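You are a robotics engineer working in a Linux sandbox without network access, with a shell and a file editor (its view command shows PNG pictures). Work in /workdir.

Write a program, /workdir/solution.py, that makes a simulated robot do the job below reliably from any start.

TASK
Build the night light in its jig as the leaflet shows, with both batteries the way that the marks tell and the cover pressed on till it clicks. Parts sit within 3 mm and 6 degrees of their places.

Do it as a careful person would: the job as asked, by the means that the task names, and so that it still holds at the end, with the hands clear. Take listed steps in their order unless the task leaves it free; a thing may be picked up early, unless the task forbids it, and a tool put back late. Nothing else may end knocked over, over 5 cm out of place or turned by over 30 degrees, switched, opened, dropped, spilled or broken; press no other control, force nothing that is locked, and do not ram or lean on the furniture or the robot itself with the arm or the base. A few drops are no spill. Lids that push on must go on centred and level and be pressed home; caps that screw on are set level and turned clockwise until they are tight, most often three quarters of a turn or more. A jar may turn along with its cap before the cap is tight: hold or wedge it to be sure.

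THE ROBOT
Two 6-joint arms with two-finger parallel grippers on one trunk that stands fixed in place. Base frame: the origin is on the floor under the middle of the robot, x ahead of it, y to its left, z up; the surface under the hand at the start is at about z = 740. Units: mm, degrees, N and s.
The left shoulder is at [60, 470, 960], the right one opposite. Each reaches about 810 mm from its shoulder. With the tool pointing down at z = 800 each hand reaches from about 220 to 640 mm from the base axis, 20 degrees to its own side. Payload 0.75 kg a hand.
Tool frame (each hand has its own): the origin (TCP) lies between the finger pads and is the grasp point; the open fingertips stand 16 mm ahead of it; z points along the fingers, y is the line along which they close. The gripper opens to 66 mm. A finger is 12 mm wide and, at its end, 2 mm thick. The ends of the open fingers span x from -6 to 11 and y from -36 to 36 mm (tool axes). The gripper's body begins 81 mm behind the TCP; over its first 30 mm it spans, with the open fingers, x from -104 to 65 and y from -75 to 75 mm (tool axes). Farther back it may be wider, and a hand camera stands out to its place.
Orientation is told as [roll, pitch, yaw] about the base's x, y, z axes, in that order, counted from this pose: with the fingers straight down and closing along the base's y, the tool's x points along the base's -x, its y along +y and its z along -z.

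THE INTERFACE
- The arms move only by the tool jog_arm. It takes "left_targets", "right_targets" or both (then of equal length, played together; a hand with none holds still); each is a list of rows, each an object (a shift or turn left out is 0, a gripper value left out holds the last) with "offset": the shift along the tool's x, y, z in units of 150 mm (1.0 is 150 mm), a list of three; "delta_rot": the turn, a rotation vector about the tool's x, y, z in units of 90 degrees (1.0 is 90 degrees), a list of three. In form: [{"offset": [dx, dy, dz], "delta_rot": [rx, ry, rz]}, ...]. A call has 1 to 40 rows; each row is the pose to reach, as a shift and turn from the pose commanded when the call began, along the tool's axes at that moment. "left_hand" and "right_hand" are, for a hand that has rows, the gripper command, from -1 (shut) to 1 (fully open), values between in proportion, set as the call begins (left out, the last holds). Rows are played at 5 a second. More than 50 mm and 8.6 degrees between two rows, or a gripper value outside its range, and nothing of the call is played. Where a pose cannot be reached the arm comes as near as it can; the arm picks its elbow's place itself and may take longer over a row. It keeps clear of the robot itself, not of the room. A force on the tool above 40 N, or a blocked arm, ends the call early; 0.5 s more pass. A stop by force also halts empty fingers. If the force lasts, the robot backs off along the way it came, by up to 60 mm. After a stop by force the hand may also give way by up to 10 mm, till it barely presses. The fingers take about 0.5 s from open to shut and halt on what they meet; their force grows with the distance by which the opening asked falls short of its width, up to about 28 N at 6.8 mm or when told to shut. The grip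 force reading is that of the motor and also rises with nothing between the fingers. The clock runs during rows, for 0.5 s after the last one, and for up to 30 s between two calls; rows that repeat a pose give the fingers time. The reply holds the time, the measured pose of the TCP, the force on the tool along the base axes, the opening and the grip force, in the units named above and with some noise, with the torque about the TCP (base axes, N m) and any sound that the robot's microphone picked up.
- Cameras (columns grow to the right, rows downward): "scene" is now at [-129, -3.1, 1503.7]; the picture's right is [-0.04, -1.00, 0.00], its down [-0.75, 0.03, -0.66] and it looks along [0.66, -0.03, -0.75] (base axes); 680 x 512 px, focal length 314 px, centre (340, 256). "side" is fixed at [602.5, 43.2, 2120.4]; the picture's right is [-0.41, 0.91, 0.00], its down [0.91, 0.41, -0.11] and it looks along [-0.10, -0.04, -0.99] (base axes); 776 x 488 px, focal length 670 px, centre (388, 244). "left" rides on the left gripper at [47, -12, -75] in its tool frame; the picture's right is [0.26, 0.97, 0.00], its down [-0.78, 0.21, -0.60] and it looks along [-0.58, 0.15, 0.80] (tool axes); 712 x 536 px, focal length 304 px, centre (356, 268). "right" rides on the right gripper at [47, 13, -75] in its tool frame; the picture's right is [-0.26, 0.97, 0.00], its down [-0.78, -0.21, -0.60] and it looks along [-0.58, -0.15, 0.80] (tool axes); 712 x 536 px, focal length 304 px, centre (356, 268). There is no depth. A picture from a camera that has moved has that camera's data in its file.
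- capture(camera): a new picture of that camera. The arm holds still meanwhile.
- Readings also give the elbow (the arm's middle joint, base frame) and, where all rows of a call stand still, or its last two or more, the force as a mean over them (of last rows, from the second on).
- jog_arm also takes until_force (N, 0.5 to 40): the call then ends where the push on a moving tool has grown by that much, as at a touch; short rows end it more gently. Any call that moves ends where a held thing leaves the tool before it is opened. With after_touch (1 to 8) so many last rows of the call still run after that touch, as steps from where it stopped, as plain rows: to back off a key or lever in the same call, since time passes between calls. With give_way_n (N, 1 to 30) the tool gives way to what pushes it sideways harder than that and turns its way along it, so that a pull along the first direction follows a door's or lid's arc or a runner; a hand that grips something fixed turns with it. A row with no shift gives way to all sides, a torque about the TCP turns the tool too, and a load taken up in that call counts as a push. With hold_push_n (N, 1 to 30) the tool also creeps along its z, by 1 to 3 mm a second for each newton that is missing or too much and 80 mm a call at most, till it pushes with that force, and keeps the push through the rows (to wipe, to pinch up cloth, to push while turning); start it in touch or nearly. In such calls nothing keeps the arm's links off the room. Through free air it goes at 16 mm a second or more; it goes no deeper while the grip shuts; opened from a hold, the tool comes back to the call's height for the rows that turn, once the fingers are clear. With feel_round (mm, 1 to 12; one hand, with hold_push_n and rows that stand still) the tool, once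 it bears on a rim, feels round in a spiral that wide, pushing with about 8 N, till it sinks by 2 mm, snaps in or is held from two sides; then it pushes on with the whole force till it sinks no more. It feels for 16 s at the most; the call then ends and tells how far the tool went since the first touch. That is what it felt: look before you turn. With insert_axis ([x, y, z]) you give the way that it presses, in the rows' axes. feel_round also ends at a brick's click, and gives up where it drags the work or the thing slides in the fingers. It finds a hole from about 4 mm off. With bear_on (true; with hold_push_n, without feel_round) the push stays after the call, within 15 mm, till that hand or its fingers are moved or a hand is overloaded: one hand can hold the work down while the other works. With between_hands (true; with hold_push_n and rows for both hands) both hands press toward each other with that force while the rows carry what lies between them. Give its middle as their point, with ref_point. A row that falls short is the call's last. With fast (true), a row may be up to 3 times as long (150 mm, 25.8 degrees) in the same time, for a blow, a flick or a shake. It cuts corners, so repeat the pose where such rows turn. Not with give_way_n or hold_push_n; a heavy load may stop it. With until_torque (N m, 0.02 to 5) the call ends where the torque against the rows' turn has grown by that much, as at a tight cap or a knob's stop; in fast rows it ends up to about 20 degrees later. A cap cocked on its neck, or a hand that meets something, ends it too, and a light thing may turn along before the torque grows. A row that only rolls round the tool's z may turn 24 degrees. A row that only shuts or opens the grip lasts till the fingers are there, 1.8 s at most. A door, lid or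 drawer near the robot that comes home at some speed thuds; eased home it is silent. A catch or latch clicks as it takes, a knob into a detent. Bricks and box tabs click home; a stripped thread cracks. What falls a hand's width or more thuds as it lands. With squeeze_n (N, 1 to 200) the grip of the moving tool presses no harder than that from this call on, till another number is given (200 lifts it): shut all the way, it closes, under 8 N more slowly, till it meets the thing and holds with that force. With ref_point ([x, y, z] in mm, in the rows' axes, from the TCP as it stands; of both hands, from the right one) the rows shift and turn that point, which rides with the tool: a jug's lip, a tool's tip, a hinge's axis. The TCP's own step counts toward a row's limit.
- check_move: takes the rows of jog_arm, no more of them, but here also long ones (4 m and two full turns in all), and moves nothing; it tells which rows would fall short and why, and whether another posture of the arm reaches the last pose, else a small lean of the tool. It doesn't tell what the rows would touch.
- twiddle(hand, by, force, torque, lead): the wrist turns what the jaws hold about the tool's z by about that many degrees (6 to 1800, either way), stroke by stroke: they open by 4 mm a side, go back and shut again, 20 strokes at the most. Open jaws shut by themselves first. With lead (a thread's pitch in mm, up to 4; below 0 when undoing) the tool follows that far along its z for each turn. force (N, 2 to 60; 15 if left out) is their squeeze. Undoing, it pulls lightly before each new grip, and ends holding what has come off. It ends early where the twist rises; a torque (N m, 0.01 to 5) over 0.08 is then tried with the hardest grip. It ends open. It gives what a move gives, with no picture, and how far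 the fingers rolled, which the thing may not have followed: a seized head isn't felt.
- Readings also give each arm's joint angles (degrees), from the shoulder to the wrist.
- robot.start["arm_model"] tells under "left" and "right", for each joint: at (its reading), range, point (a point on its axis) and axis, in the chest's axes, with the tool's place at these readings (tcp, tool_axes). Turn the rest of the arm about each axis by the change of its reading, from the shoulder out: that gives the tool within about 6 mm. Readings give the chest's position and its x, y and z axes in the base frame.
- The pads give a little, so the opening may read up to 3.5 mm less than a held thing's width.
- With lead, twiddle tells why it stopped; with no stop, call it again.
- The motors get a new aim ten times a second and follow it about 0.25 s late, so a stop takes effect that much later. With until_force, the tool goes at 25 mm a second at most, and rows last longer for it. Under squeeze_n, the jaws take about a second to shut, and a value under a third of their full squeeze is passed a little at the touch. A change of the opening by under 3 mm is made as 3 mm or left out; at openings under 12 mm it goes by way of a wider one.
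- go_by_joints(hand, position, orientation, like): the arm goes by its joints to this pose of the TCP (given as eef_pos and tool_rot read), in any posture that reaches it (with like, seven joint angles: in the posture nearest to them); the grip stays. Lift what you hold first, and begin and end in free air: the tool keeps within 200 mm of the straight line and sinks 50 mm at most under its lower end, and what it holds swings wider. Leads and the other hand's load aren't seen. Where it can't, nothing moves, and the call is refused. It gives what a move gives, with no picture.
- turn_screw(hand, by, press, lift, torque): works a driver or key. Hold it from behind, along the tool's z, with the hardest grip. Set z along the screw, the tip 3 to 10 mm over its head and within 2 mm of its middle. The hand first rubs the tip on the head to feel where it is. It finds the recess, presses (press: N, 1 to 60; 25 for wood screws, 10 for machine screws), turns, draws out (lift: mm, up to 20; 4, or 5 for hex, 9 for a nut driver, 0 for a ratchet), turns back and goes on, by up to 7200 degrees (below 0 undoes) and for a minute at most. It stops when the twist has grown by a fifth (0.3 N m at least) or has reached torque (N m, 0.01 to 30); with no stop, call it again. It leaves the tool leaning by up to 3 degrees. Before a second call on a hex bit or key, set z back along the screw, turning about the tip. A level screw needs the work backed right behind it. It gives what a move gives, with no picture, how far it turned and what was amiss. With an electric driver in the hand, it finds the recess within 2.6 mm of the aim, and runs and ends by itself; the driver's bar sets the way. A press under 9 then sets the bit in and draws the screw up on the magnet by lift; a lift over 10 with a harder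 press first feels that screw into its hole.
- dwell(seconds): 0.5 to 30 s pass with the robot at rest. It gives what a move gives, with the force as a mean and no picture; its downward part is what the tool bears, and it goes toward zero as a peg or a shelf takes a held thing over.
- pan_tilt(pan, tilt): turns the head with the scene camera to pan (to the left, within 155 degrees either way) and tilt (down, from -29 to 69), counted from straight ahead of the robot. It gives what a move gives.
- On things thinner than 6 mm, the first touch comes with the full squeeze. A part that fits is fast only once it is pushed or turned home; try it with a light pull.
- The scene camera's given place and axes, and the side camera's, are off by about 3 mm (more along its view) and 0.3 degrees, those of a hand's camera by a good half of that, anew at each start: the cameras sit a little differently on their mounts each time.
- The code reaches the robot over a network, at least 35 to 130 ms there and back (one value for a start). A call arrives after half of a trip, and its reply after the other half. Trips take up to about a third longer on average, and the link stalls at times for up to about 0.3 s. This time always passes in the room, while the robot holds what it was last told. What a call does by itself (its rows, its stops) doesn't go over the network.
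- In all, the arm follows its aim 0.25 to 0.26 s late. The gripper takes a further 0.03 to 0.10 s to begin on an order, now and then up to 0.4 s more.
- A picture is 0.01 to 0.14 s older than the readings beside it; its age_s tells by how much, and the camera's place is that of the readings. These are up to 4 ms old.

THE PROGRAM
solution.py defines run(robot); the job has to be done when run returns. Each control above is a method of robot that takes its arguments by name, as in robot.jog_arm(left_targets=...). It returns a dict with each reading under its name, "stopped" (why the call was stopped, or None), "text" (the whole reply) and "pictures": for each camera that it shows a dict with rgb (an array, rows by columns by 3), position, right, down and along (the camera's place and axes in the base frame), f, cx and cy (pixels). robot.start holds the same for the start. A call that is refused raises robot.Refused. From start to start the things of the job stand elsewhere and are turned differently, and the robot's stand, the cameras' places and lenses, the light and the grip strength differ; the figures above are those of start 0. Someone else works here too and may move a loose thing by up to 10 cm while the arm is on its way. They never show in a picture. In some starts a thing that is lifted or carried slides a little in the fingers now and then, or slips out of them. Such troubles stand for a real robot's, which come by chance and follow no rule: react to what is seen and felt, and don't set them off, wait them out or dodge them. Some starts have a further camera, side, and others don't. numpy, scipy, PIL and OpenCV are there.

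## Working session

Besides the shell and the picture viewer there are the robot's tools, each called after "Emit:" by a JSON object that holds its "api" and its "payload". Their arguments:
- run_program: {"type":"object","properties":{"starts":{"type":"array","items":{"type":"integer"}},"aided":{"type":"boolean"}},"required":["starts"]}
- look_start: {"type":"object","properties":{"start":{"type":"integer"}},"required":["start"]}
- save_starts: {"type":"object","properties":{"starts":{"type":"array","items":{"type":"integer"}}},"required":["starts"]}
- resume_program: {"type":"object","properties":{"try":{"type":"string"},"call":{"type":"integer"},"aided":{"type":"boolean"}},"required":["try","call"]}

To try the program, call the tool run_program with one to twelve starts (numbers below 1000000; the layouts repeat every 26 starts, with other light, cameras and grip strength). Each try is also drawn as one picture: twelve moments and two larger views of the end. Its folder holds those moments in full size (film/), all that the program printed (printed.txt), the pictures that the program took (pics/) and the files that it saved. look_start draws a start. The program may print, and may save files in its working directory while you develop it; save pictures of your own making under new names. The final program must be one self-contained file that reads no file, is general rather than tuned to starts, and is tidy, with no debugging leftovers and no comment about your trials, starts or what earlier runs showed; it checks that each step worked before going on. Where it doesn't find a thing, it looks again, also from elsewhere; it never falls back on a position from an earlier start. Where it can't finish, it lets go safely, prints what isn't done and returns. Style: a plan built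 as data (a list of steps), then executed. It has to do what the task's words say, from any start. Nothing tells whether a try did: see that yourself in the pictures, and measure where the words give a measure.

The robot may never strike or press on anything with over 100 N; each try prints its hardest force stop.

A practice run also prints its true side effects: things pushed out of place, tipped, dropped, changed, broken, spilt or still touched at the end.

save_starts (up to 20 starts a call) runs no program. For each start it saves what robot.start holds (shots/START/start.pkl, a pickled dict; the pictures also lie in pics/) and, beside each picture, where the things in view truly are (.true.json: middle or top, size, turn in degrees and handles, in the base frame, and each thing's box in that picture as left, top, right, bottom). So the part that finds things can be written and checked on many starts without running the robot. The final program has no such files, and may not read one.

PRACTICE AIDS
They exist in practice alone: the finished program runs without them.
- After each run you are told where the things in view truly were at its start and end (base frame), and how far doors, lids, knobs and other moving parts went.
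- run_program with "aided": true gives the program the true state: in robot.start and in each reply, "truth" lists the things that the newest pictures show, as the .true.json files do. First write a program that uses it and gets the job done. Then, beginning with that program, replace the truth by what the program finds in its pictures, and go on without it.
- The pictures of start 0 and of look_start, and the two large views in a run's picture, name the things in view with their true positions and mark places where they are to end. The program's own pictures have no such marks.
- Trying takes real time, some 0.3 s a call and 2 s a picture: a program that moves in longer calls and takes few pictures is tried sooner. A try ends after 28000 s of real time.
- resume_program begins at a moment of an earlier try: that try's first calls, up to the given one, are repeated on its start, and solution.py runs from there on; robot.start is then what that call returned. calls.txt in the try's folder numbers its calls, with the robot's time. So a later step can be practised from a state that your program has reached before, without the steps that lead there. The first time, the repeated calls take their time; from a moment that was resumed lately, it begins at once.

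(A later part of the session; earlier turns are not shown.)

```bash
cd /workdir && ls -la . src && wc -l src/*.py && cat build.py && cat src/a_geom.py src/b_things.py
```

```text
.:
total 148
drwxr-xr-x  9 agent agent  4096 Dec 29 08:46 .
drwxr-xr-x 22 root  root   4096 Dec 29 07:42 ..
-rw-r--r--  1 agent agent  1472 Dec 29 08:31 an4.py
-rw-r--r--  1 agent agent  4188 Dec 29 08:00 base.py
-rw-r--r--  1 agent agent   301 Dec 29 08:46 build.py
-rw-r--r--  1 agent agent 57417 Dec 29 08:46 core.py
-rw-r--r--  1 agent agent   438 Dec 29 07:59 lg.py
-rw-r--r--  1 agent agent   846 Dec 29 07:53 mont.py
-rw-r--r--  1 agent agent  2193 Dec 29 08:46 offline.py
drwxr-xr-x  3 agent agent  4096 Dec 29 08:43 old
drwxr-xr-x  2 agent agent  4096 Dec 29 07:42 pics
drwxr-xr-x 11 agent agent  4096 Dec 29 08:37 runs
drwxr-xr-x 28 agent agent  4096 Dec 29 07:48 shots
-rw-r--r--  1 agent agent  5069 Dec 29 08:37 solution.py
drwxr-xr-x  2 agent agent  4096 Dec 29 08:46 src
drwxr-xr-x  3 agent agent  4096 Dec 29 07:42 start0
-rw-r--r--  1 agent agent   899 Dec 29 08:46 t_plan.py
drwxr-xr-x  2 agent agent  4096 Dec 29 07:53 v
-rw-r--r--  1 agent agent   905 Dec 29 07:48 view_starts.py
-rw-r--r--  1 agent agent  6552 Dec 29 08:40 vis.py

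src:
total 72
drwxr-xr-x 2 agent agent  4096 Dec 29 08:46 .
drwxr-xr-x 9 agent agent  4096 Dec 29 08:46 ..
-rw-r--r-- 1 agent agent  7103 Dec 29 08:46 a_geom.py
-rw-r--r-- 1 agent agent  7942 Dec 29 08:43 b_things.py
-rw-r--r-- 1 agent agent 11410 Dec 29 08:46 c_vision.py
-rw-r--r-- 1 agent agent  8979 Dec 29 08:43 d_arms.py
-rw-r--r-- 1 agent agent  4009 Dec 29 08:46 e_belief.py
-rw-r--r-- 1 agent agent  6740 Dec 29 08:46 f_eyes.py
-rw-r--r-- 1 agent agent 11234 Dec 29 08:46 g_planner.py
  184 src/a_geom.py
  146 src/b_things.py
  193 src/c_vision.py
  196 src/d_arms.py
   88 src/e_belief.py
  139 src/f_eyes.py
  203 src/g_planner.py
 1149 total
import sys,glob
s=''.join(open(f).read() for f in sorted(glob.glob('/workdir/src/*.py')))
open('/workdir/core.py','w').write(s)
if len(sys.argv)>1:
    if sys.argv[1]!='final': s+='\n\nDEV=dict(%s)\n'%','.join(sys.argv[2:])+open('/workdir/dev.py').read()
    open('/workdir/solution.py','w').write(s)
"""Builds the night light: two batteries, the light bar, the cover and three panes, in the leaflet's order.

The head camera finds the things roughly. The hand cameras then match shape models to the edges that they
see, and one Kalman filter holds the poses of all things together with the errors of both arms. While one
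hand sets a part, the other hand's camera watches from the far side.
"""
from dataclasses import dataclass
from functools import lru_cache
from itertools import permutations, product

import cv2
import numpy as np
from scipy.spatial.transform import Rotation

# ---------------------------------------------------------------- geometry (mm, degrees)

X, Y, Z = np.eye(3)


def turn(vector):
    return Rotation.from_rotvec(vector, degrees=True).as_matrix()


def frame(position=(0, 0, 0), axes=np.eye(3)):
    pose = np.eye(4)
    pose[:3, :3], pose[:3, 3] = axes, position
    return pose


def inv(pose):
    return frame(-pose[:3, :3].T @ pose[:3, 3], pose[:3, :3].T)


def apply(pose, points):
    return np.asarray(points, float) @ pose[:3, :3].T + pose[:3, 3]


def to_twist(pose):
    return np.r_[pose[:3, 3], Rotation.from_matrix(pose[:3, :3]).as_rotvec(degrees=True)]


def from_twist(twist):
    return frame(twist[:3], turn(twist[3:]))


def swing(axis, degrees):
    """Turns about the x, y or z axis (0, 1, 2) for any array of angles."""
    angle = np.radians(degrees)
    pose = np.tile(np.eye(4), np.shape(angle) + (1, 1))
    i, j = (axis + 1) % 3, (axis + 2) % 3
    pose[..., i, i] = pose[..., j, j] = np.cos(angle)
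    pose[..., j, i], pose[..., i, j] = np.sin(angle), -np.sin(angle)
    return pose


def placed(x, y, z, yaw=0.0):
    return frame((x, y, z)) @ swing(2, yaw)


def raised(pose, rise):
    return frame(rise * Z) @ pose


def adjoint(pose):
    """Carries a small twist from a frame to the one in which that frame's pose is given."""
    axes = pose[:3, :3]
    return np.block([[axes, np.radians(np.cross(pose[:3, 3], axes.T).T)], [np.zeros((3, 3)), axes]])


def spread(*deviations):
    return np.diag(np.square(deviations, dtype=float))


def unit(vector):
    return vector / np.maximum(np.linalg.norm(vector, axis=-1, keepdims=True), 1e-12)


def apart(a, b):
    """Distance and angle between two poses."""
    twist = to_twist(inv(a) @ b)
    return np.linalg.norm(twist[:3]), np.linalg.norm(twist[3:])


def heading(pose):
    return np.degrees(np.arctan2(pose[1, 0], pose[0, 0]))


# ---------------------------------------------------------------- shapes

# Colours as shares of the table's white, and how far brightness (as a logarithm) and hue may stray.
PAINTS = {
    "table": ((0.85, 0.85, 0.85), 0.45, 0.045),
    "wood": ((0.82, 0.63, 0.37), 0.45, 0.045),
    "black": ((0.19, 0.19, 0.20), 0.55, 0.05),
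    "red": ((0.95, 0.33, 0.26), 0.5, 0.12),
    "white": ((0.95, 0.95, 0.95), 0.4, 0.05),
    "metal": ((0.62, 0.60, 0.60), 0.6, 0.05),
    "brown": ((0.48, 0.32, 0.25), 0.5, 0.045),
    "slot": ((0.10, 0.08, 0.06), 0.6, 0.08),
    "cell": ((0.17, 0.46, 0.28), 0.55, 0.07),
    "led": ((0.98, 0.80, 0.25), 0.35, 0.09),
    "green": ((0.30, 0.56, 0.26), 0.5, 0.06),
    "blue": ((0.22, 0.38, 0.75), 0.5, 0.08),
    "yellow": ((0.95, 0.77, 0.18), 0.45, 0.06),
    "glow": ((0.93, 0.87, 0.70), 0.3, 0.016),
    "paper": ((0.95, 0.95, 0.95), 0.14, 0.03),
    "finger": ((0.19, 0.19, 0.19), 0.7, 0.05),
    "unknown": ((0.5, 0.5, 0.5), 1e3, 1e3),
}
PAINT = {name: index for index, name in enumerate(PAINTS)}


class Solid:
    """A convex body between two rings of corners."""

    def __init__(self, low, high, paint, traced=True):
        n = len(low)
        self.corners = np.vstack([low, high]).astype(float)
        self.paint, self.traced = PAINT[paint], traced
        low, high = self.corners[:n], self.corners[n:]
        i, j = np.arange(n), (np.arange(n) + 1) % n
        caps = [np.cross(ring, ring[j]).sum(0) for ring in (low, high)]
        normals = unit(np.vstack([np.cross(high[j] - low, high - low[j]), caps]))
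        anchors = np.vstack([(low + low[j] + high + high[j]) / 4, low[0], high[0]])
        self.centre = self.corners.mean(0)
        self.radius = np.linalg.norm(self.corners - self.centre, axis=1).max()
        self.normals = normals * np.sign(np.sum(normals * (anchors - self.centre), 1))[:, None]
        self.offsets = (self.normals @ self.corners.T).max(1)
        self.edges = self.corners[np.vstack([np.c_[i, j], np.c_[i, j] + n, np.c_[i, i + n]])]
        self.faces = np.vstack([np.c_[i, i * 0 + n], np.c_[i, i * 0 + n + 1], np.c_[(i - 1) % n, i]])

    def cast(self, origin, rays):
        """How far along each unit ray the solid begins."""
        slope = rays @ self.normals.T
        reach = (self.offsets - self.normals @ origin) / np.where(np.abs(slope) < 1e-12, 1e-12, slope)
        enter = np.where(slope < 0, reach, 0).max(1)
        leave = np.where(slope >= 0, reach, np.inf).min(1)
        return np.where(enter < leave, enter, np.inf)

    def outline(self, eye):
        """The edges that may show from the eye: contours and sharp creases."""
        front = (self.normals @ eye > self.offsets)[self.faces]
        sharp = np.sum(self.normals[self.faces[:, 0]] * self.normals[self.faces[:, 1]], 1) < 0.8
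        return np.flatnonzero((front[:, 0] != front[:, 1]) | (front.all(1) & sharp))

    def clearance(self, points):
        """A lower bound of each point's distance; below zero inside."""
        return (points @ self.normals.T - self.offsets).max(-1)


def prism(outline, axis, start, end, paint, traced=True):
    rings = [np.insert(np.asarray(outline, float), axis, level, axis=1) for level in (start, end)]
    return Solid(*rings, paint, traced)


def box(x, y, length, width, bottom, top, paint, traced=True):
    outline = np.array([[-1, -1], [1, -1], [1, 1], [-1, 1]]) * [length / 2, width / 2] + [x, y]
    return prism(outline, 2, bottom, top, paint, traced)


def mark(x, y, length, width, level, paint):
    return box(x, y, length, width, level - 0.02, level + 0.02, paint)


def circle(a, b, radius, corners=12):
    angles = np.arange(corners) * 2 * np.pi / corners
    return np.c_[a + radius * np.cos(angles), b + radius * np.sin(angles)]


def cast(scene, eye, rays):
    """Distance and paint of what each ray meets first in a list of (solids, pose)."""
    depth, paint = np.full(len(rays), np.inf), np.full(len(rays), PAINT["unknown"])
    for solids, pose in scene:
        origin, local = apply(inv(pose), eye), rays @ pose[:3, :3]
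        towards = np.array([solid.centre for solid in solids]) - origin
        slack = np.sum(towards ** 2, 1) - np.array([solid.radius for solid in solids]) ** 2
        near = (towards @ local.T > np.sqrt(np.maximum(slack, 0))[:, None]) | (slack <= 0)[:, None]
        for solid, chosen in zip(solids, near):
            chosen = np.flatnonzero(chosen)
            if len(chosen):
                distance = solid.cast(origin, local[chosen])
                first = distance < depth[chosen]
                depth[chosen[first]], paint[chosen[first]] = distance[first], solid.paint
    return depth, paint


# ---------------------------------------------------------------- the things of the job
# Each has x along its length, -y to its front and z up from its underside (a battery: from its axis).

TABLE_TOP = 740.0
WORK_AREA = (250, 900, -520, 560)


@dataclass
class Kind:
    solids: list            # what the cameras see
    hull: list              # what the arms keep clear of
    signs: tuple = ()       # for the search: (paint, whether it is there, points)
    yaws: tuple = ()        # the turns that the search tries
    pitch: float = 8.0      # the search's grid
    blur: float = 0.0       # detail finer than this is averaged for the search
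    level: float = 0.0      # its usual height over the table
    width: float = 0.0      # what the fingers hold
    opening: float = 0.0    # their gap around it
    holds: tuple = ()       # where the fingertips may go: (along, height, cost)
    rolls: tuple = ()       # turns about its length that a pick or a put may use: (degrees, cost)
    ends: tuple = (0, 180)  # turns about z that leave it the same
    entry: float = 0.0      # how far over its seat it first meets the guides
    hover: float = 0.0      # how far over its seat it is clear of everything


def grid(xs, ys, z):
    return np.array(list(product(xs, ys, [z])), float)


def around(length, width, z):
    """Points on the four sides of a rectangle."""
    shares = np.linspace(-0.4, 0.4, 4)
    return np.vstack([grid(shares * length, (-width / 2, width / 2), z),
                      grid((-length / 2, length / 2), shares * width, z)])


def either_way(*pairs):
    return ((0, 0.0),) + tuple((sign * angle, cost) for angle, cost in pairs for sign in (-1, 1))


def plus_mark(x, y):
    return [mark(x, y, 6.8, 1.65, 18, "red"), mark(x, y, 1.65, 6.8, 18, "red")]


def jig_kind():
    rim = [box(0, side * 36.73, 209.5, 16.25, 0, 12, "wood") for side in (-1, 1)]
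    rim += [box(side * 95.13, 0, 19.25, 57.2, 0, 12, "wood") for side in (-1, 1)]
    chassis = [box(0, 0, 157, 43, 4, 18, "black")]
    chassis += [prism(circle(x, 0, radius), 2, 18, top, "black")
                for x in (-68, 68) for radius, top in ((5, 33), (1.9, 41.5))]
    chassis += [box(x, 0, 5.5, 13, 18, 29, "unknown", False) for x in (-57.8, 0, 57.8)]
    chassis += [box(x, y, 6, 3, 18, 25, "black", False) for x in (-48, -10, 10, 48) for y in (-8.8, 8.8)]
    signs = (("black", True, grid(np.linspace(-72, 72, 8), (-19, 19), 15)),
             ("wood", True, around(190, 74, 12)), ("wood", False, around(236, 116, 6)))
    return Kind(rim + [box(0, 0, 171, 57.2, 4, 12, "black")] + chassis,
                [box(0, 0, 210, 90, 0, 12, "wood")] + chassis, signs, FACING_ROBOT, 5)


def tray_kind():
    board = [box(0, 0, 199.5, 229.4, 0, 8, "wood")]
    fittings = [box(x, 0, 8, 40, 8, 16, "wood", False) for x in (-40, 40)]
    fittings += [box(x, y, 6, 4, 8, 13, "wood", False) for x in (-63, -26, 26, 63) for y in (-84, -65)]
    signs = (("wood", True, around(180, 210, 8)), ("wood", False, around(222, 254, 4)))
    return Kind(board + fittings, board + fittings, signs, FACING_ROBOT, 6)


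def rack_kind():
    board = [box(0, 0, 140, 179.5, 0, 17.7, "wood")]
    signs = (("wood", True, np.vstack([around(128, 160, 18), grid((-40, 0, 40), (-80, -72), 18)])),
             ("wood", False, around(170, 212, 6)), ("black", False, grid((-40, 0, 40), (-40, 0, 40), 18)))
    return Kind(board, board, signs, FACING_ROBOT, 6)


def leaflet_kind():
    def on_sheet(points):
        return np.array([(u, 0.446 * v, 0.895 * v) for u, v in points])
    stand = [prism([(-4, 0), (130, 270), (140, 270), (196, 0)], 0, -213, 213, "unknown", False)]
    ink = [(-170, 234), (-135, 222), (-100, 210), (-20, 222), (25, 208), (135, 210), (-150, 148), (-115, 138),
           (0, 120), (0, 152), (135, 120), (135, 148), (-133, 32), (-133, 62), (-15, 44), (18, 30), (3, 75),
           (85, 48), (135, 48), (185, 48)]
    blank = [(u, v) for u in (-186, -82, -50, 52, 88, 184) for v in (118, 150)]
    blank += [(u, v) for u in (-180, -90, -50, 52) for v in (30, 60)] + [(u, 290) for u in (20, 100, 180)]
    return Kind(stand, stand, (("paper", False, on_sheet(ink)), ("paper", True, on_sheet(blank))), FACING_ROBOT)


def battery_kind():
    solids = [prism(circle(0, 0, 7, 24), 0, -25, 9, "cell"), prism(circle(0, 0, 7, 24), 0, 9, 24, "white")]
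    signs = (("cell", True, grid(np.linspace(-21, 5, 7), (-2, 2), 3)),
             ("cell", False, np.vstack([grid((-18, -8, 2), (-13, 13), 0), grid((-33, 17), (-3, 3), 0)])))
    return Kind(solids, [prism(circle(0, 0, 7.1, 16), 0, -25, 25, "cell")], signs, tuple(range(0, 360, 10)), 2.5,
                level=7, width=14, opening=30, holds=tuple((x, -4.5, (x / 9) ** 2) for x in (-8, -4, 0, 4, 8)),
                rolls=either_way((6, 0.3), (12, 1.0), (18, 2.5), (25, 6), (33, 12)), ends=(0,), entry=11, hover=24)


def bar_kind():
    body = [box(0, 0, 152, 36, 0, 7, "metal")]
    face = [mark(0, 0, 112.5, 32.2, 7, "white")]
    face += [mark((i - 3.5) * 13.72 - 0.4, j * 10.88, 8.1, 5.4, 7.03, "led") for i in range(8) for j in (-1, 0, 1)]
    face += [prism(circle(x, 0, 2.8), 2, 6.98, 7.02, "unknown") for x in (-68, 68)]
    signs = (("glow", True, grid(np.linspace(-46, 46, 7), (-7, 7), 7)), ("glow", False, around(134, 56, 7)))
    return Kind(body + face, body, signs, tuple(range(0, 180, 6)), 4, blur=4.5, level=14, width=36, opening=52,
                holds=tuple((x, z, (x / 32) ** 2 + cost) for x in range(-56, 57, 8) for z, cost in ((-2, 0), (1.2, 1))),
                rolls=either_way((2, 0.8), (4, 3), (6, 7), (12, 30)), entry=9, hover=22)


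def cover_kind():
    body = [box(0, 0, 170, 56, 0, 42.4, "brown")]
    slots = [mark(0, y, 91.7, 4, 42.4, "slot") for y in (-12, 0, 12)]
    signs = (("brown", True, grid(np.linspace(-74, 74, 8), (-20, 20), 40)),
             ("brown", False, np.vstack([around(236, 130, 22), around(210, 104, 22)])))
    return Kind(body + slots, body, signs, tuple(range(0, 180, 6)), 6, level=3, width=56, opening=66,
                holds=tuple((x, z, (x / 36) ** 2 + cost) for x in range(-64, 65, 8) for z, cost in ((20, 0), (28, 1))),
                rolls=either_way((2, 0.8), (4, 3), (6, 8), (12, 20), (18, 30)), entry=7, hover=44)


def pane_kind(top_edge, paint):
    """A pane from its upper outline, counted from the shoulders over its tab."""
    top_edge = np.array(top_edge, float) + [0, TAB_DEPTH]
    solids = [prism(np.vstack([[[60, TAB_DEPTH], [-60, TAB_DEPTH]], top_edge]), 1, -1.5, 1.5, paint),
              prism([(-45, 0), (45, 0), (45, TAB_DEPTH), (-45, TAB_DEPTH)], 1, -1.5, 1.5, paint)]
    holds = tuple((x, z, (x / 30) ** 2 + z / 40) for x in range(-40, 41, 10)
                  for z in np.arange(TAB_DEPTH + 12, np.interp(x, *top_edge.T) - 14, 8))
    return Kind(solids, solids, width=3, opening=26, holds=holds, rolls=either_way((2, 1), (4, 4)), ends=(0,),
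                entry=TAB_DEPTH, hover=TAB_DEPTH + 12)


FACING_ROBOT = tuple(range(-126, -53, 3))
TAB_DEPTH = 12.0
BAYS = (-29, 29)
BATTERIES = ("first battery", "second battery")
PANES = ("meadow pane", "mountain pane", "sun pane")
FIXTURES = ("jig", "tray", "rack")
RACK_SLOTS = [placed(0, y, 17.7 - TAB_DEPTH) for y in (-65, 0, 65)]
ROOM = [box(600, 0, 1200, 1800, TABLE_TOP - 30, TABLE_TOP, "table", False),
        box(0, 0, 380, 1100, 0, 835, "unknown", False)]


def make_kinds():
    arc = np.radians(np.linspace(180, 0, 25))
    return {"jig": jig_kind(), "tray": tray_kind(), "rack": rack_kind(), "leaflet": leaflet_kind(),
            "light bar": bar_kind(), "cover": cover_kind(), **dict.fromkeys(BATTERIES, battery_kind()),
            "meadow pane": pane_kind([(x, 48.1 - 16.3 * (x / 60) ** 2) for x in range(-60, 61, 12)], "green"),
            "mountain pane": pane_kind([(-60, 42.5), (-14, 81.2), (0, 86.1), (14, 81.2), (60, 42.5)], "blue"),
            "sun pane": pane_kind(np.c_[60 * np.cos(arc), 64.2 + 60 * np.sin(arc)], "yellow")}
```

```bash
cd /workdir && cat src/c_vision.py src/d_arms.py
```

```text
# ---------------------------------------------------------------- seeing

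def tone(rgb):
    """Brightness and two hue values of white-balanced colours."""
    total = np.maximum(rgb.sum(-1), 0) + 0.25
    red, green, blue = np.moveaxis(rgb, -1, 0)
    return np.stack([np.log(total), (red - green) / total, (green - blue) / total], -1)


TONES = tone(np.array([colour for colour, _, _ in PAINTS.values()]))
PALE = np.isin(list(PAINTS), ("table", "white", "metal", "unknown"))
SPREADS = np.array([(light, hue, hue) for _, light, hue in PAINTS.values()])


def mismatch(tones, paint):
    return np.sum(((tones - TONES[paint]) / SPREADS[paint]) ** 2, -1)


def table_white(rgb):
    """The colour of the brighter part of the table, which fills much of every picture."""
    pixels = rgb[::4, ::4].reshape(-1, 3).astype(float)
    pixels = pixels[pixels.sum(1) > np.percentile(pixels.sum(1), 55)]
    grey = np.ptp(pixels, axis=1) / pixels.max(1)
    return np.percentile(pixels[grey <= np.percentile(grey, 60)], 60, axis=0)


class View:
    """A picture with its lens; all geometry here is in the camera's frame."""

    def __init__(self, picture, white=None):
        self.pose = frame(picture["position"], Rotation.from_matrix(
            np.c_[picture["right"], picture["down"], picture["along"]]).as_matrix())
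        self.f, self.centre = picture["f"], np.array([picture["cx"], picture["cy"]]) - 0.5
        self.white = table_white(picture["rgb"]) if white is None else white
        self.rgb = cv2.GaussianBlur((picture["rgb"] / self.white).astype(np.float32), (0, 0), 0.6)
        self.size = np.array(self.rgb.shape[1::-1])

    def project(self, points):
        return self.centre + self.f * points[..., :2] / np.maximum(points[..., 2:], 1e-3)

    def rays(self, pixels):
        flat = (pixels - self.centre) / self.f
        return unit(np.concatenate([flat, np.ones_like(flat[..., :1])], -1))

    def inside(self, pixels, margin=3):
        return np.all((pixels > margin) & (pixels < self.size - 1 - margin), -1)

    def colours(self, pixels):
        grid = pixels.astype(np.float32).reshape(-1, pixels.shape[-2], 2)
        found = cv2.remap(self.rgb, grid, None, cv2.INTER_LINEAR, borderMode=cv2.BORDER_REPLICATE)
        return found.reshape(pixels.shape[:-1] + (3,))

    def trace(self, solids, pose, others, spacing=4.0):
        """Points on the visible edges of a shape, with their normals and the paints on both sides."""
        eye = inv(pose)[:3, 3]
        ends = np.vstack([solid.edges[solid.outline(eye)] for solid in solids if solid.traced])
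        seen = apply(pose, ends)
        length = np.linalg.norm(ends[:, 1] - ends[:, 0], axis=1) * self.f / np.maximum(seen[..., 2].mean(1), 60)
        counts = np.clip(np.round(length / spacing), 1, 120).astype(int)
        edge = np.repeat(np.arange(len(ends)), counts)
        share = (np.arange(len(edge)) - (np.cumsum(counts) - counts)[edge] + 0.5) / counts[edge]
        along = ends[edge, 1] - ends[edge, 0]
        points = ends[edge, 0] + share[:, None] * along
        seen = apply(pose, points)
        pixels = self.project(seen)
        tangent = self.project(apply(pose, points + 1e-3 * along)) - pixels
        weight = np.minimum(np.linalg.norm(tangent, axis=1) * 1e3 / counts[edge] / spacing, 1)
        keep = (seen[:, 2] > 15) & self.inside(pixels, 4) & (weight > 0.15)
        points, seen, pixels, weight = points[keep], seen[keep], pixels[keep], weight[keep]
        normals = unit(tangent[keep] @ [[0, 1], [-1, 0]])
        probes = pixels + np.array([0, -0.4, 0.4, -1.8, 1.8])[:, None, None] * normals
        depth, paint = cast([(solids, pose)] + others, np.zeros(3), self.rays(probes).reshape(-1, 3))
        depth, paint = depth.reshape(5, -1), paint.reshape(5, -1)
        keep = (depth[0] > np.linalg.norm(seen, axis=1) - 0.5) & (paint[1] != paint[2])
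        keep &= (paint[1] == paint[3]) & (paint[2] == paint[4])
        if solids[0].paint != PAINT["finger"]:
            keep &= np.all(paint != PAINT["finger"], 0)
        return points[keep], pixels[keep], normals[keep], paint[1:3, keep], weight[keep]

    def search(self, pixels, normals, paints, reach):
        """Along each normal, the offset of the best edge between the two paints, and its merit."""
        pace = 0.5 if reach < 12 else 1.0
        side, slope = int(2 / pace), int(1 / pace)
        steps = np.arange(-round(reach / pace) - side, round(reach / pace) + side + 1) * pace
        line = pixels[:, None] + steps[:, None] * normals[:, None]
        tangent = (normals @ [[0, 1], [-1, 0]])[:, None]
        profile = sum(self.colours(line + k * tangent) for k in (-1, 0, 1)) / 3
        change = np.linalg.norm(np.roll(profile, -slope, 1) - np.roll(profile, slope, 1), axis=2)
        tones = tone(profile)
        before, after = tones[:, :-2 * side], tones[:, 2 * side:]
        first, second = paints[0][:, None], paints[1][:, None]
        misfit = [np.minimum(mismatch(here, paint), np.where(paint == PAINT["table"], 4, 99))
                  + 2 * (paint == PAINT["unknown"]) for here, paint in ((before, first), (after, second))]
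        wanted = unit((TONES[second] - TONES[first]) * [1, 6, 6])
        agree = np.sum(unit((after - before) * [1, 6, 6]) * wanted, -1)
        agree = np.where((first == PAINT["unknown"]) | (second == PAINT["unknown"]), 1, np.clip(agree + 0.3, 0, 1))
        lower, middle, upper = (change[:, side + k:len(steps) - side + k] for k in (-1, 0, 1))
        merit = (middle >= lower) * (middle > upper) * middle ** 2 / (middle ** 2 + 0.1 ** 2)
        merit *= agree * np.exp(-(misfit[0] + misfit[1]) / 10) * self.inside(line[:, side:-side], 1)
        best = np.arange(len(pixels)), np.argmax(merit * np.exp(-(steps[side:-side] / reach) ** 2), 1)
        bend = np.minimum(lower[best] - 2 * middle[best] + upper[best], -1e-6)
        shift = np.clip(0.5 * (lower[best] - upper[best]) / bend, -0.5, 0.5)
        return steps[side:-side][best[1]] + pace * shift, merit[best]


class Fit:
    """The pose of a shape in a picture, drawn from a guess toward the edges that are seen.

    share tells how much of its clear outline was found and count at how many points; expected is that
    outline's length in points. knowledge and pull are the normal equations of the edges alone.
    """

    def __init__(self, view, solids, guess, doubt, others):
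        """doubt is the guess's covariance, as a twist in the shape's frame."""
        self.pose, self.share, self.count, self.expected, self.surprise = guess, 0.0, 0.0, 0.0, 0.0
        trust = np.linalg.inv(doubt)
        for reach in self.reaches(view, solids, doubt):
            points, pixels, normals, paints, weight = view.trace(solids, self.pose, others, 4 + reach / 6)
            if len(points) < 6:
                self.share = self.count = 0.0
                return
            offsets, merit = view.search(pixels, normals, paints, reach)
            targets = pixels + offsets[:, None] * normals
            for width in np.array([0.6, 0.4, 0.25, 0.2]) * reach:
                seen = apply(self.pose, points)
                error = np.sum((targets - view.project(seen)) * normals, 1)
                slopes = self.slopes(view, points, normals)
                worth = weight * merit / (1 + (error / max(width, 0.7)) ** 2) ** 2 / (0.8 + reach / 8) ** 2
                self.knowledge, pull = slopes.T * worth @ slopes, slopes.T @ (worth * error)
                step = np.linalg.solve(self.knowledge + trust, pull - trust @ to_twist(inv(guess) @ self.pose))
                self.pose, self.pull = self.pose @ from_twist(step), pull - self.knowledge @ step
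            clear = weight * ~(PALE[paints[0]] & PALE[paints[1]])
            self.count, self.expected = np.sum(clear * (np.abs(error) < 1.2) * (merit > 0.15)), clear.sum()
            self.share = self.count / max(self.expected, 1)
        moved = to_twist(inv(guess) @ self.pose)
        self.surprise = np.sqrt(moved @ trust @ moved)

    def slopes(self, view, points, normals):
        """How far each point moves along its normal in the picture, for a twist of the shape."""
        seen = apply(self.pose, points)
        depth = np.maximum(seen[:, 2:], 30)
        shift = np.c_[normals, -np.sum(normals * seen[:, :2], 1) / depth[:, 0]] * view.f / depth @ self.pose[:3, :3]
        return np.c_[shift, np.radians(np.cross(points, shift))]

    def reaches(self, view, solids, doubt):
        """Search widths in pixels, from what the doubt allows down to a narrow one."""
        corners = np.vstack([solid.corners for solid in solids if solid.traced])
        corners = corners[view.inside(view.project(apply(self.pose, corners)), -80)]
        if not len(corners):
            return []
        slopes = np.vstack([self.slopes(view, corners, np.tile(way, (len(corners), 1))) for way in np.eye(2)])
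        widest = np.clip(2.5 * np.sqrt(np.percentile(np.sum(slopes @ doubt * slopes, 1), 80)), 6, 60)
        return np.geomspace(widest, 3, int(np.log(widest / 3) / 0.45) + 2)


def hunt(view, camera, kind, hidden):
    """The likeliest places of a kind of thing on the table, each with its misfit from 0 to 1.

    hidden marks the pixels that show something else and so tell nothing.
    """
    x0, x1, y0, y1 = WORK_AREA
    xs, ys = np.arange(x0, x1, kind.pitch), np.arange(y0, y1, kind.pitch)
    centres, back = grid(xs, ys, TABLE_TOP + kind.level), inv(camera)
    blur = kind.blur * view.f * max(-camera[2, 2], 0.6) / (camera[2, 3] - TABLE_TOP)
    tones = tone(cv2.GaussianBlur(view.rgb, (0, 0), blur) if blur else view.rgb)
    misfits = {paint: np.pad(np.where(hidden, 0.5, np.clip(mismatch(tones, PAINT[paint]) / 8 - 0.25, 0, 1)), 1,
                             constant_values=0.5) for paint, _, _ in kind.signs}

    def misfit(paint, present, points):
        pixels = np.clip(np.round(view.project(apply(back, points))) + 1, 0, view.size + 1).astype(int)
        found = misfits[paint][pixels[..., 1], pixels[..., 0]]
        return found if present else 1 - found

    paint, present, points = kind.signs[0]
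    near = (misfit(paint, present, centres + points[:, 2].mean() * Z) < 0.4).reshape(len(xs), -1).astype(np.uint8)
    span = 2 * int(np.linalg.norm(points[:, :2], axis=1).min() / kind.pitch) + 5
    centres = centres[cv2.dilate(near, np.ones((span, span), np.uint8)).ravel() > 0]
    weights = [1.0] + [1 / (len(kind.signs) - 1)] * (len(kind.signs) - 1)
    costs = np.array([sum(weight / 2 * misfit(paint, present, centres[:, None] + apply(swing(2, yaw), points)).mean(1)
                          for weight, (paint, present, points) in zip(weights, kind.signs)) for yaw in kind.yaws])
    places = []
    while len(places) < 3 and costs.size and costs.min() < 0.42:
        yaw, best = np.unravel_index(np.argmin(costs), costs.shape)
        nearby = np.linalg.norm(centres - centres[best], axis=1) < 20
        turned = (np.array(kind.yaws) - kind.yaws[yaw] + 90) % 180 - 90
        same_way = np.abs((np.array(kind.yaws) - kind.yaws[yaw] + 180) % 360 - 180) < (30 if len(kind.ends) == 1 else 181)
        weight = np.maximum(costs[yaw, best] + 0.03 - costs[:, nearby], 0) * (same_way & (np.abs(turned) < 30))[:, None]
        weight /= weight.sum()
        places.append((costs[yaw, best], placed(*weight.sum(0) @ centres[nearby], kind.yaws[yaw] + weight.sum(1) @ turned)))
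        costs[:, nearby] = 1
    return places


# ---------------------------------------------------------------- the arms

SIDES = {"left": 1, "right": -1}
OTHER = {"left": "right", "right": "left"}
SHOULDER = np.array([60.0, 470.0, 960.0])
UPPER_ARM, FOREARM, HAND = np.array([60.0, 0.0, 300.0]), 300.0, 199.7
UPPER_LENGTH, BEND = np.linalg.norm(UPPER_ARM), np.degrees(np.arctan2(UPPER_ARM[0], UPPER_ARM[2]))
JOINT_AXES = (2, 1, 1, 2, 1, 2)
LINKS = [frame(shift) for shift in (0 * Z, UPPER_ARM, FOREARM * Z, 0 * Z, 0 * Z, HAND * Z)]
LOWEST = np.array([-120, -100, BEND + 8, -150, 10, -174])
HIGHEST = np.array([120, 69.8, 170, 150, 125, 174])
FRICTION = np.array([0.28, 0.9, 0.35, 0.2, 0.15, 0.25])
TOOL_DOWN = np.diag([-1.0, 1.0, -1.0])
PARKED = np.array([0.0, 0.0, 95.0, 0.0, 85.0, 0.0])


class Trouble(Exception):
    """A step went wrong in a way that a fresh try may mend."""


def joint_signs(side):
    return np.array([-SIDES[side], 1, 1, -SIDES[side], 1, -SIDES[side]])


def links(side, joints):
    """The frame of each joint and, last, of the tool."""
    pose, frames = frame(SHOULDER * [1, SIDES[side], 1]), []
    for axis, angle, link in zip(JOINT_AXES, np.moveaxis(joints * joint_signs(side), -1, 0), LINKS):
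        frames.append(pose @ swing(axis, angle))
        pose = frames[-1] @ link
    return frames + [pose]


def tool_at(side, joints):
    return links(side, joints)[-1]


def joint_slopes(side, joints, pose):
    """The twist of a frame that rides on the tool, for one degree of each joint."""
    back = inv(pose)
    return np.array([adjoint(back @ link)[:, 3 + axis] for link, axis in zip(links(side, joints), JOINT_AXES)]).T \
        * joint_signs(side)


def joints_for(side, tool):
    """The elbow-up posture for any array of tool poses; the elbow is straight where they are out of reach."""
    x, y, z = np.moveaxis(tool[..., :3, 3] - HAND * tool[..., :3, 2] - SHOULDER * [1, SIDES[side], 1], -1, 0)
    cosine = (x * x + y * y + z * z - UPPER_LENGTH ** 2 - FOREARM ** 2) / (2 * UPPER_LENGTH * FOREARM)
    elbow = np.arccos(np.clip(cosine, -1, 1))
    pitch = np.arctan2(np.hypot(x, y), z) - np.arctan2(FOREARM * np.sin(elbow), UPPER_LENGTH + FOREARM * np.cos(elbow))
    azimuth, pitch, elbow = np.degrees([np.arctan2(y, x), pitch, elbow])
    rest = np.swapaxes(swing(2, azimuth) @ swing(1, pitch + elbow), -1, -2) @ tool
    wrist = np.degrees([np.arctan2(rest[..., 1, 2], rest[..., 0, 2]), np.arccos(np.clip(rest[..., 2, 2], -1, 1)),
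                        np.arctan2(rest[..., 2, 1], -rest[..., 2, 0])])
    return np.stack([azimuth, pitch - BEND, elbow + BEND, *wrist], -1) * joint_signs(side)


def strain(joints):
    """How near postures are to the joints' ends and to singular postures; infinite when too near."""
    turn_, shoulder, elbow, roll, wrist, twist = np.moveaxis(joints, -1, 0)
    nearness = np.stack([(np.abs(turn_) - 90) / 25, (shoulder - 63) / 6.3, (BEND + 36 - elbow) / 20, (elbow - 140) / 25,
                         (np.abs(roll) - 80) / 45, (40 - wrist) / 22, (wrist - 100) / 20, (np.abs(twist) - 150) / 18])
    return np.where(nearness.max(0) > 1, np.inf, 3 * np.sum(np.maximum(nearness, 0) ** 2, 0))


def sag(side, joints):
    """How far the arm's weight draws each joint beyond its command."""
    elbow, tool = (np.linalg.norm(link[:2, 3] - SHOULDER[:2] * [1, SIDES[side]]) for link in links(side, joints)[2::4])
    return np.array([0, 1.65 * tool / 665, 0.45 * (tool - elbow) / 370, 0, 0, 0])


def read_tool(reply, side):
    axes = Rotation.from_euler("xyz", reply[f"{side}_tool_rot"], degrees=True).as_matrix() @ TOOL_DOWN
    return frame(reply[f"{side}_eef_pos"], axes)


def sharpen(side, joints, tool):
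    """Joint readings refined by the finer reading of the tool's pose."""
    weights = np.array([10, 10, 10, 25, 25, 25])
    rough = tool_at(side, joints)
    slopes = weights[:, None] * joint_slopes(side, joints, rough)
    return joints + np.linalg.solve(slopes.T @ slopes + 1000 * np.eye(6), slopes.T @ (weights * to_twist(inv(rough) @ tool)))


def between(side, start, end, pace):
    """Postures from start (left out) to end, so close that the tool goes at most pace mm or pace / 4 degrees."""
    tools = tool_at(side, np.linspace(start, end, 9))
    way = np.max([apart(a, b) for a, b in zip(tools, tools[1:])], 0) * [8, 32]
    return np.linspace(start, end, int(max(*way, 4 * np.abs(end - start).max()) / pace) + 2)[1:]


FINGER_SECTIONS = ((16, -2, 8, 0.25, 1.95), (-30, -17.7, 17.5, 4.4, 21.2), (-42, -21, 28, 6, 32), (-80, -21, 28, 8, 32))
GRIPPER_BLOCKS = ((0, 0, 66, 150, -112, -81), (0, 0, 66, 80, -170, -112), (-72, 0, 80, 48, -140, -95),
                  (52, 0, 28, 50, -100, -68))


@lru_cache(maxsize=64)
def finger_solids(gap):
    rings = np.array([[(x, y + gap / 2, z) for x, y in ((x1, y0), (x1, y1), (x0, y1), (x0, y0))]
                      for z, x0, x1, y0, y1 in FINGER_SECTIONS])
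    return [Solid(rings[k] * [1, side, 1], rings[k + 1] * [1, side, 1], "finger", k == 0)
            for side in (-1, 1) for k in range(3)]


GRIPPER_BODY = [box(*block, "finger", False) for block in GRIPPER_BLOCKS]


def skin(solids, spacing):
    """Points along the edges of solids."""
    ends = np.vstack([solid.edges for solid in solids])
    points = np.vstack([np.linspace(a, b, int(np.linalg.norm(b - a) / spacing) + 2) for a, b in ends])
    return np.unique(np.round(points, 1), axis=0)


@lru_cache(maxsize=64)
def gripper_points(gap):
    """Points on the gripper, each with the berth that it needs: little at the fingertips, more farther back."""
    fingers = finger_solids(gap)
    points = np.vstack([skin(fingers[::3], 4), skin(fingers[1::3] + fingers[2::3] + GRIPPER_BODY, 12),
                        grid(range(-20, 21, 10), range(-60, 61, 10), -81)])
    return points, np.interp(points[:, 2], (-80, -30, 16), (7, 3, 0))


class Arm:
    """One arm: its readings, and commands that make up for the sag and the friction of its joints."""

    def __init__(self, side):
        self.side, self.aim, self.joints, self.gap = side, None, None, None
        self.drag, self.bias = np.zeros(6), np.zeros(6)

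    def read(self, reply):
        joints = np.delete(reply[f"{self.side}_joint angles"], 2)
        self.joints = sharpen(self.side, joints, read_tool(reply, self.side))
        self.gap = reply[f"{self.side}_finger_gap"]

    def commands(self, postures):
        """The joint commands that lead through these postures."""
        commands = []
        for last, posture in zip([self.joints, *postures], postures):
            self.drag = np.clip(self.drag + (posture - last) / (0.03 + 0.05 * FRICTION), -1, 1)
            command = posture - sag(self.side, posture) + FRICTION * self.drag + self.bias
            commands.append(np.clip(command, LOWEST, HIGHEST))
        return commands

    def learn(self, posture):
        """After a move through free air, takes up a part of what the joints fell short."""
        self.bias = np.clip(self.bias + 0.5 * (posture - self.joints), -0.8, 0.8)


class Arms:
    """The robot's calls."""

    def __init__(self, robot):
        self.robot, self.arms = robot, {side: Arm(side) for side in SIDES}
        self.take(robot.start)

    def __getitem__(self, side):
        return self.arms[side]

    def take(self, reply):
        self.reply = reply
        for arm in self.arms.values():
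            arm.read(reply)

    def go(self, side, posture):
        """Goes by the joints, through free air; this also makes the commanded pose known."""
        arm = self[side]
        command = arm.commands([posture])[0]
        aim = tool_at(side, command)
        angles = Rotation.from_matrix(aim[:3, :3] @ TOOL_DOWN).as_euler("xyz", degrees=True)
        self.take(self.robot.go_by_joints(hand=side, position=aim[:3, 3].tolist(), orientation=angles.tolist(),
                                          like=np.insert(command, 2, 0).tolist()))
        arm.aim = aim

    def follow(self, side, postures, **options):
        arm = self[side]
        commands = arm.commands(postures)
        commands = np.vstack([between(side, a, b, 32) for a, b in zip([joints_for(side, arm.aim), *commands], commands)])
        for first in range(0, len(commands), 40):
            self.jog(side, tool_at(side, commands[first:first + 40]), **options)

    def jog(self, side, aims, **options):
        arm = self[side]
        twists = [to_twist(inv(arm.aim) @ aim) for aim in aims]
        rows = [{"offset": (twist[:3] / 150).tolist(), "delta_rot": (twist[3:] / 90).tolist()} for twist in twists]
        self.take(self.robot.jog_arm(**{f"{side}_targets": rows}, **options))
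        arm.aim = aims[-1]
        if "commanded pose is now" in self.reply["text"]:
            arm.aim = read_tool(self.reply, side)
        if self.reply["stopped"]:
            raise Trouble(f"the {side} arm was stopped: {self.reply['stopped']}")

    def grip(self, side, gap):
        self.jog(side, [self[side].aim] * 3, **{f"{side}_hand": float(np.clip(gap / 33 - 1, -1, 1))})
```

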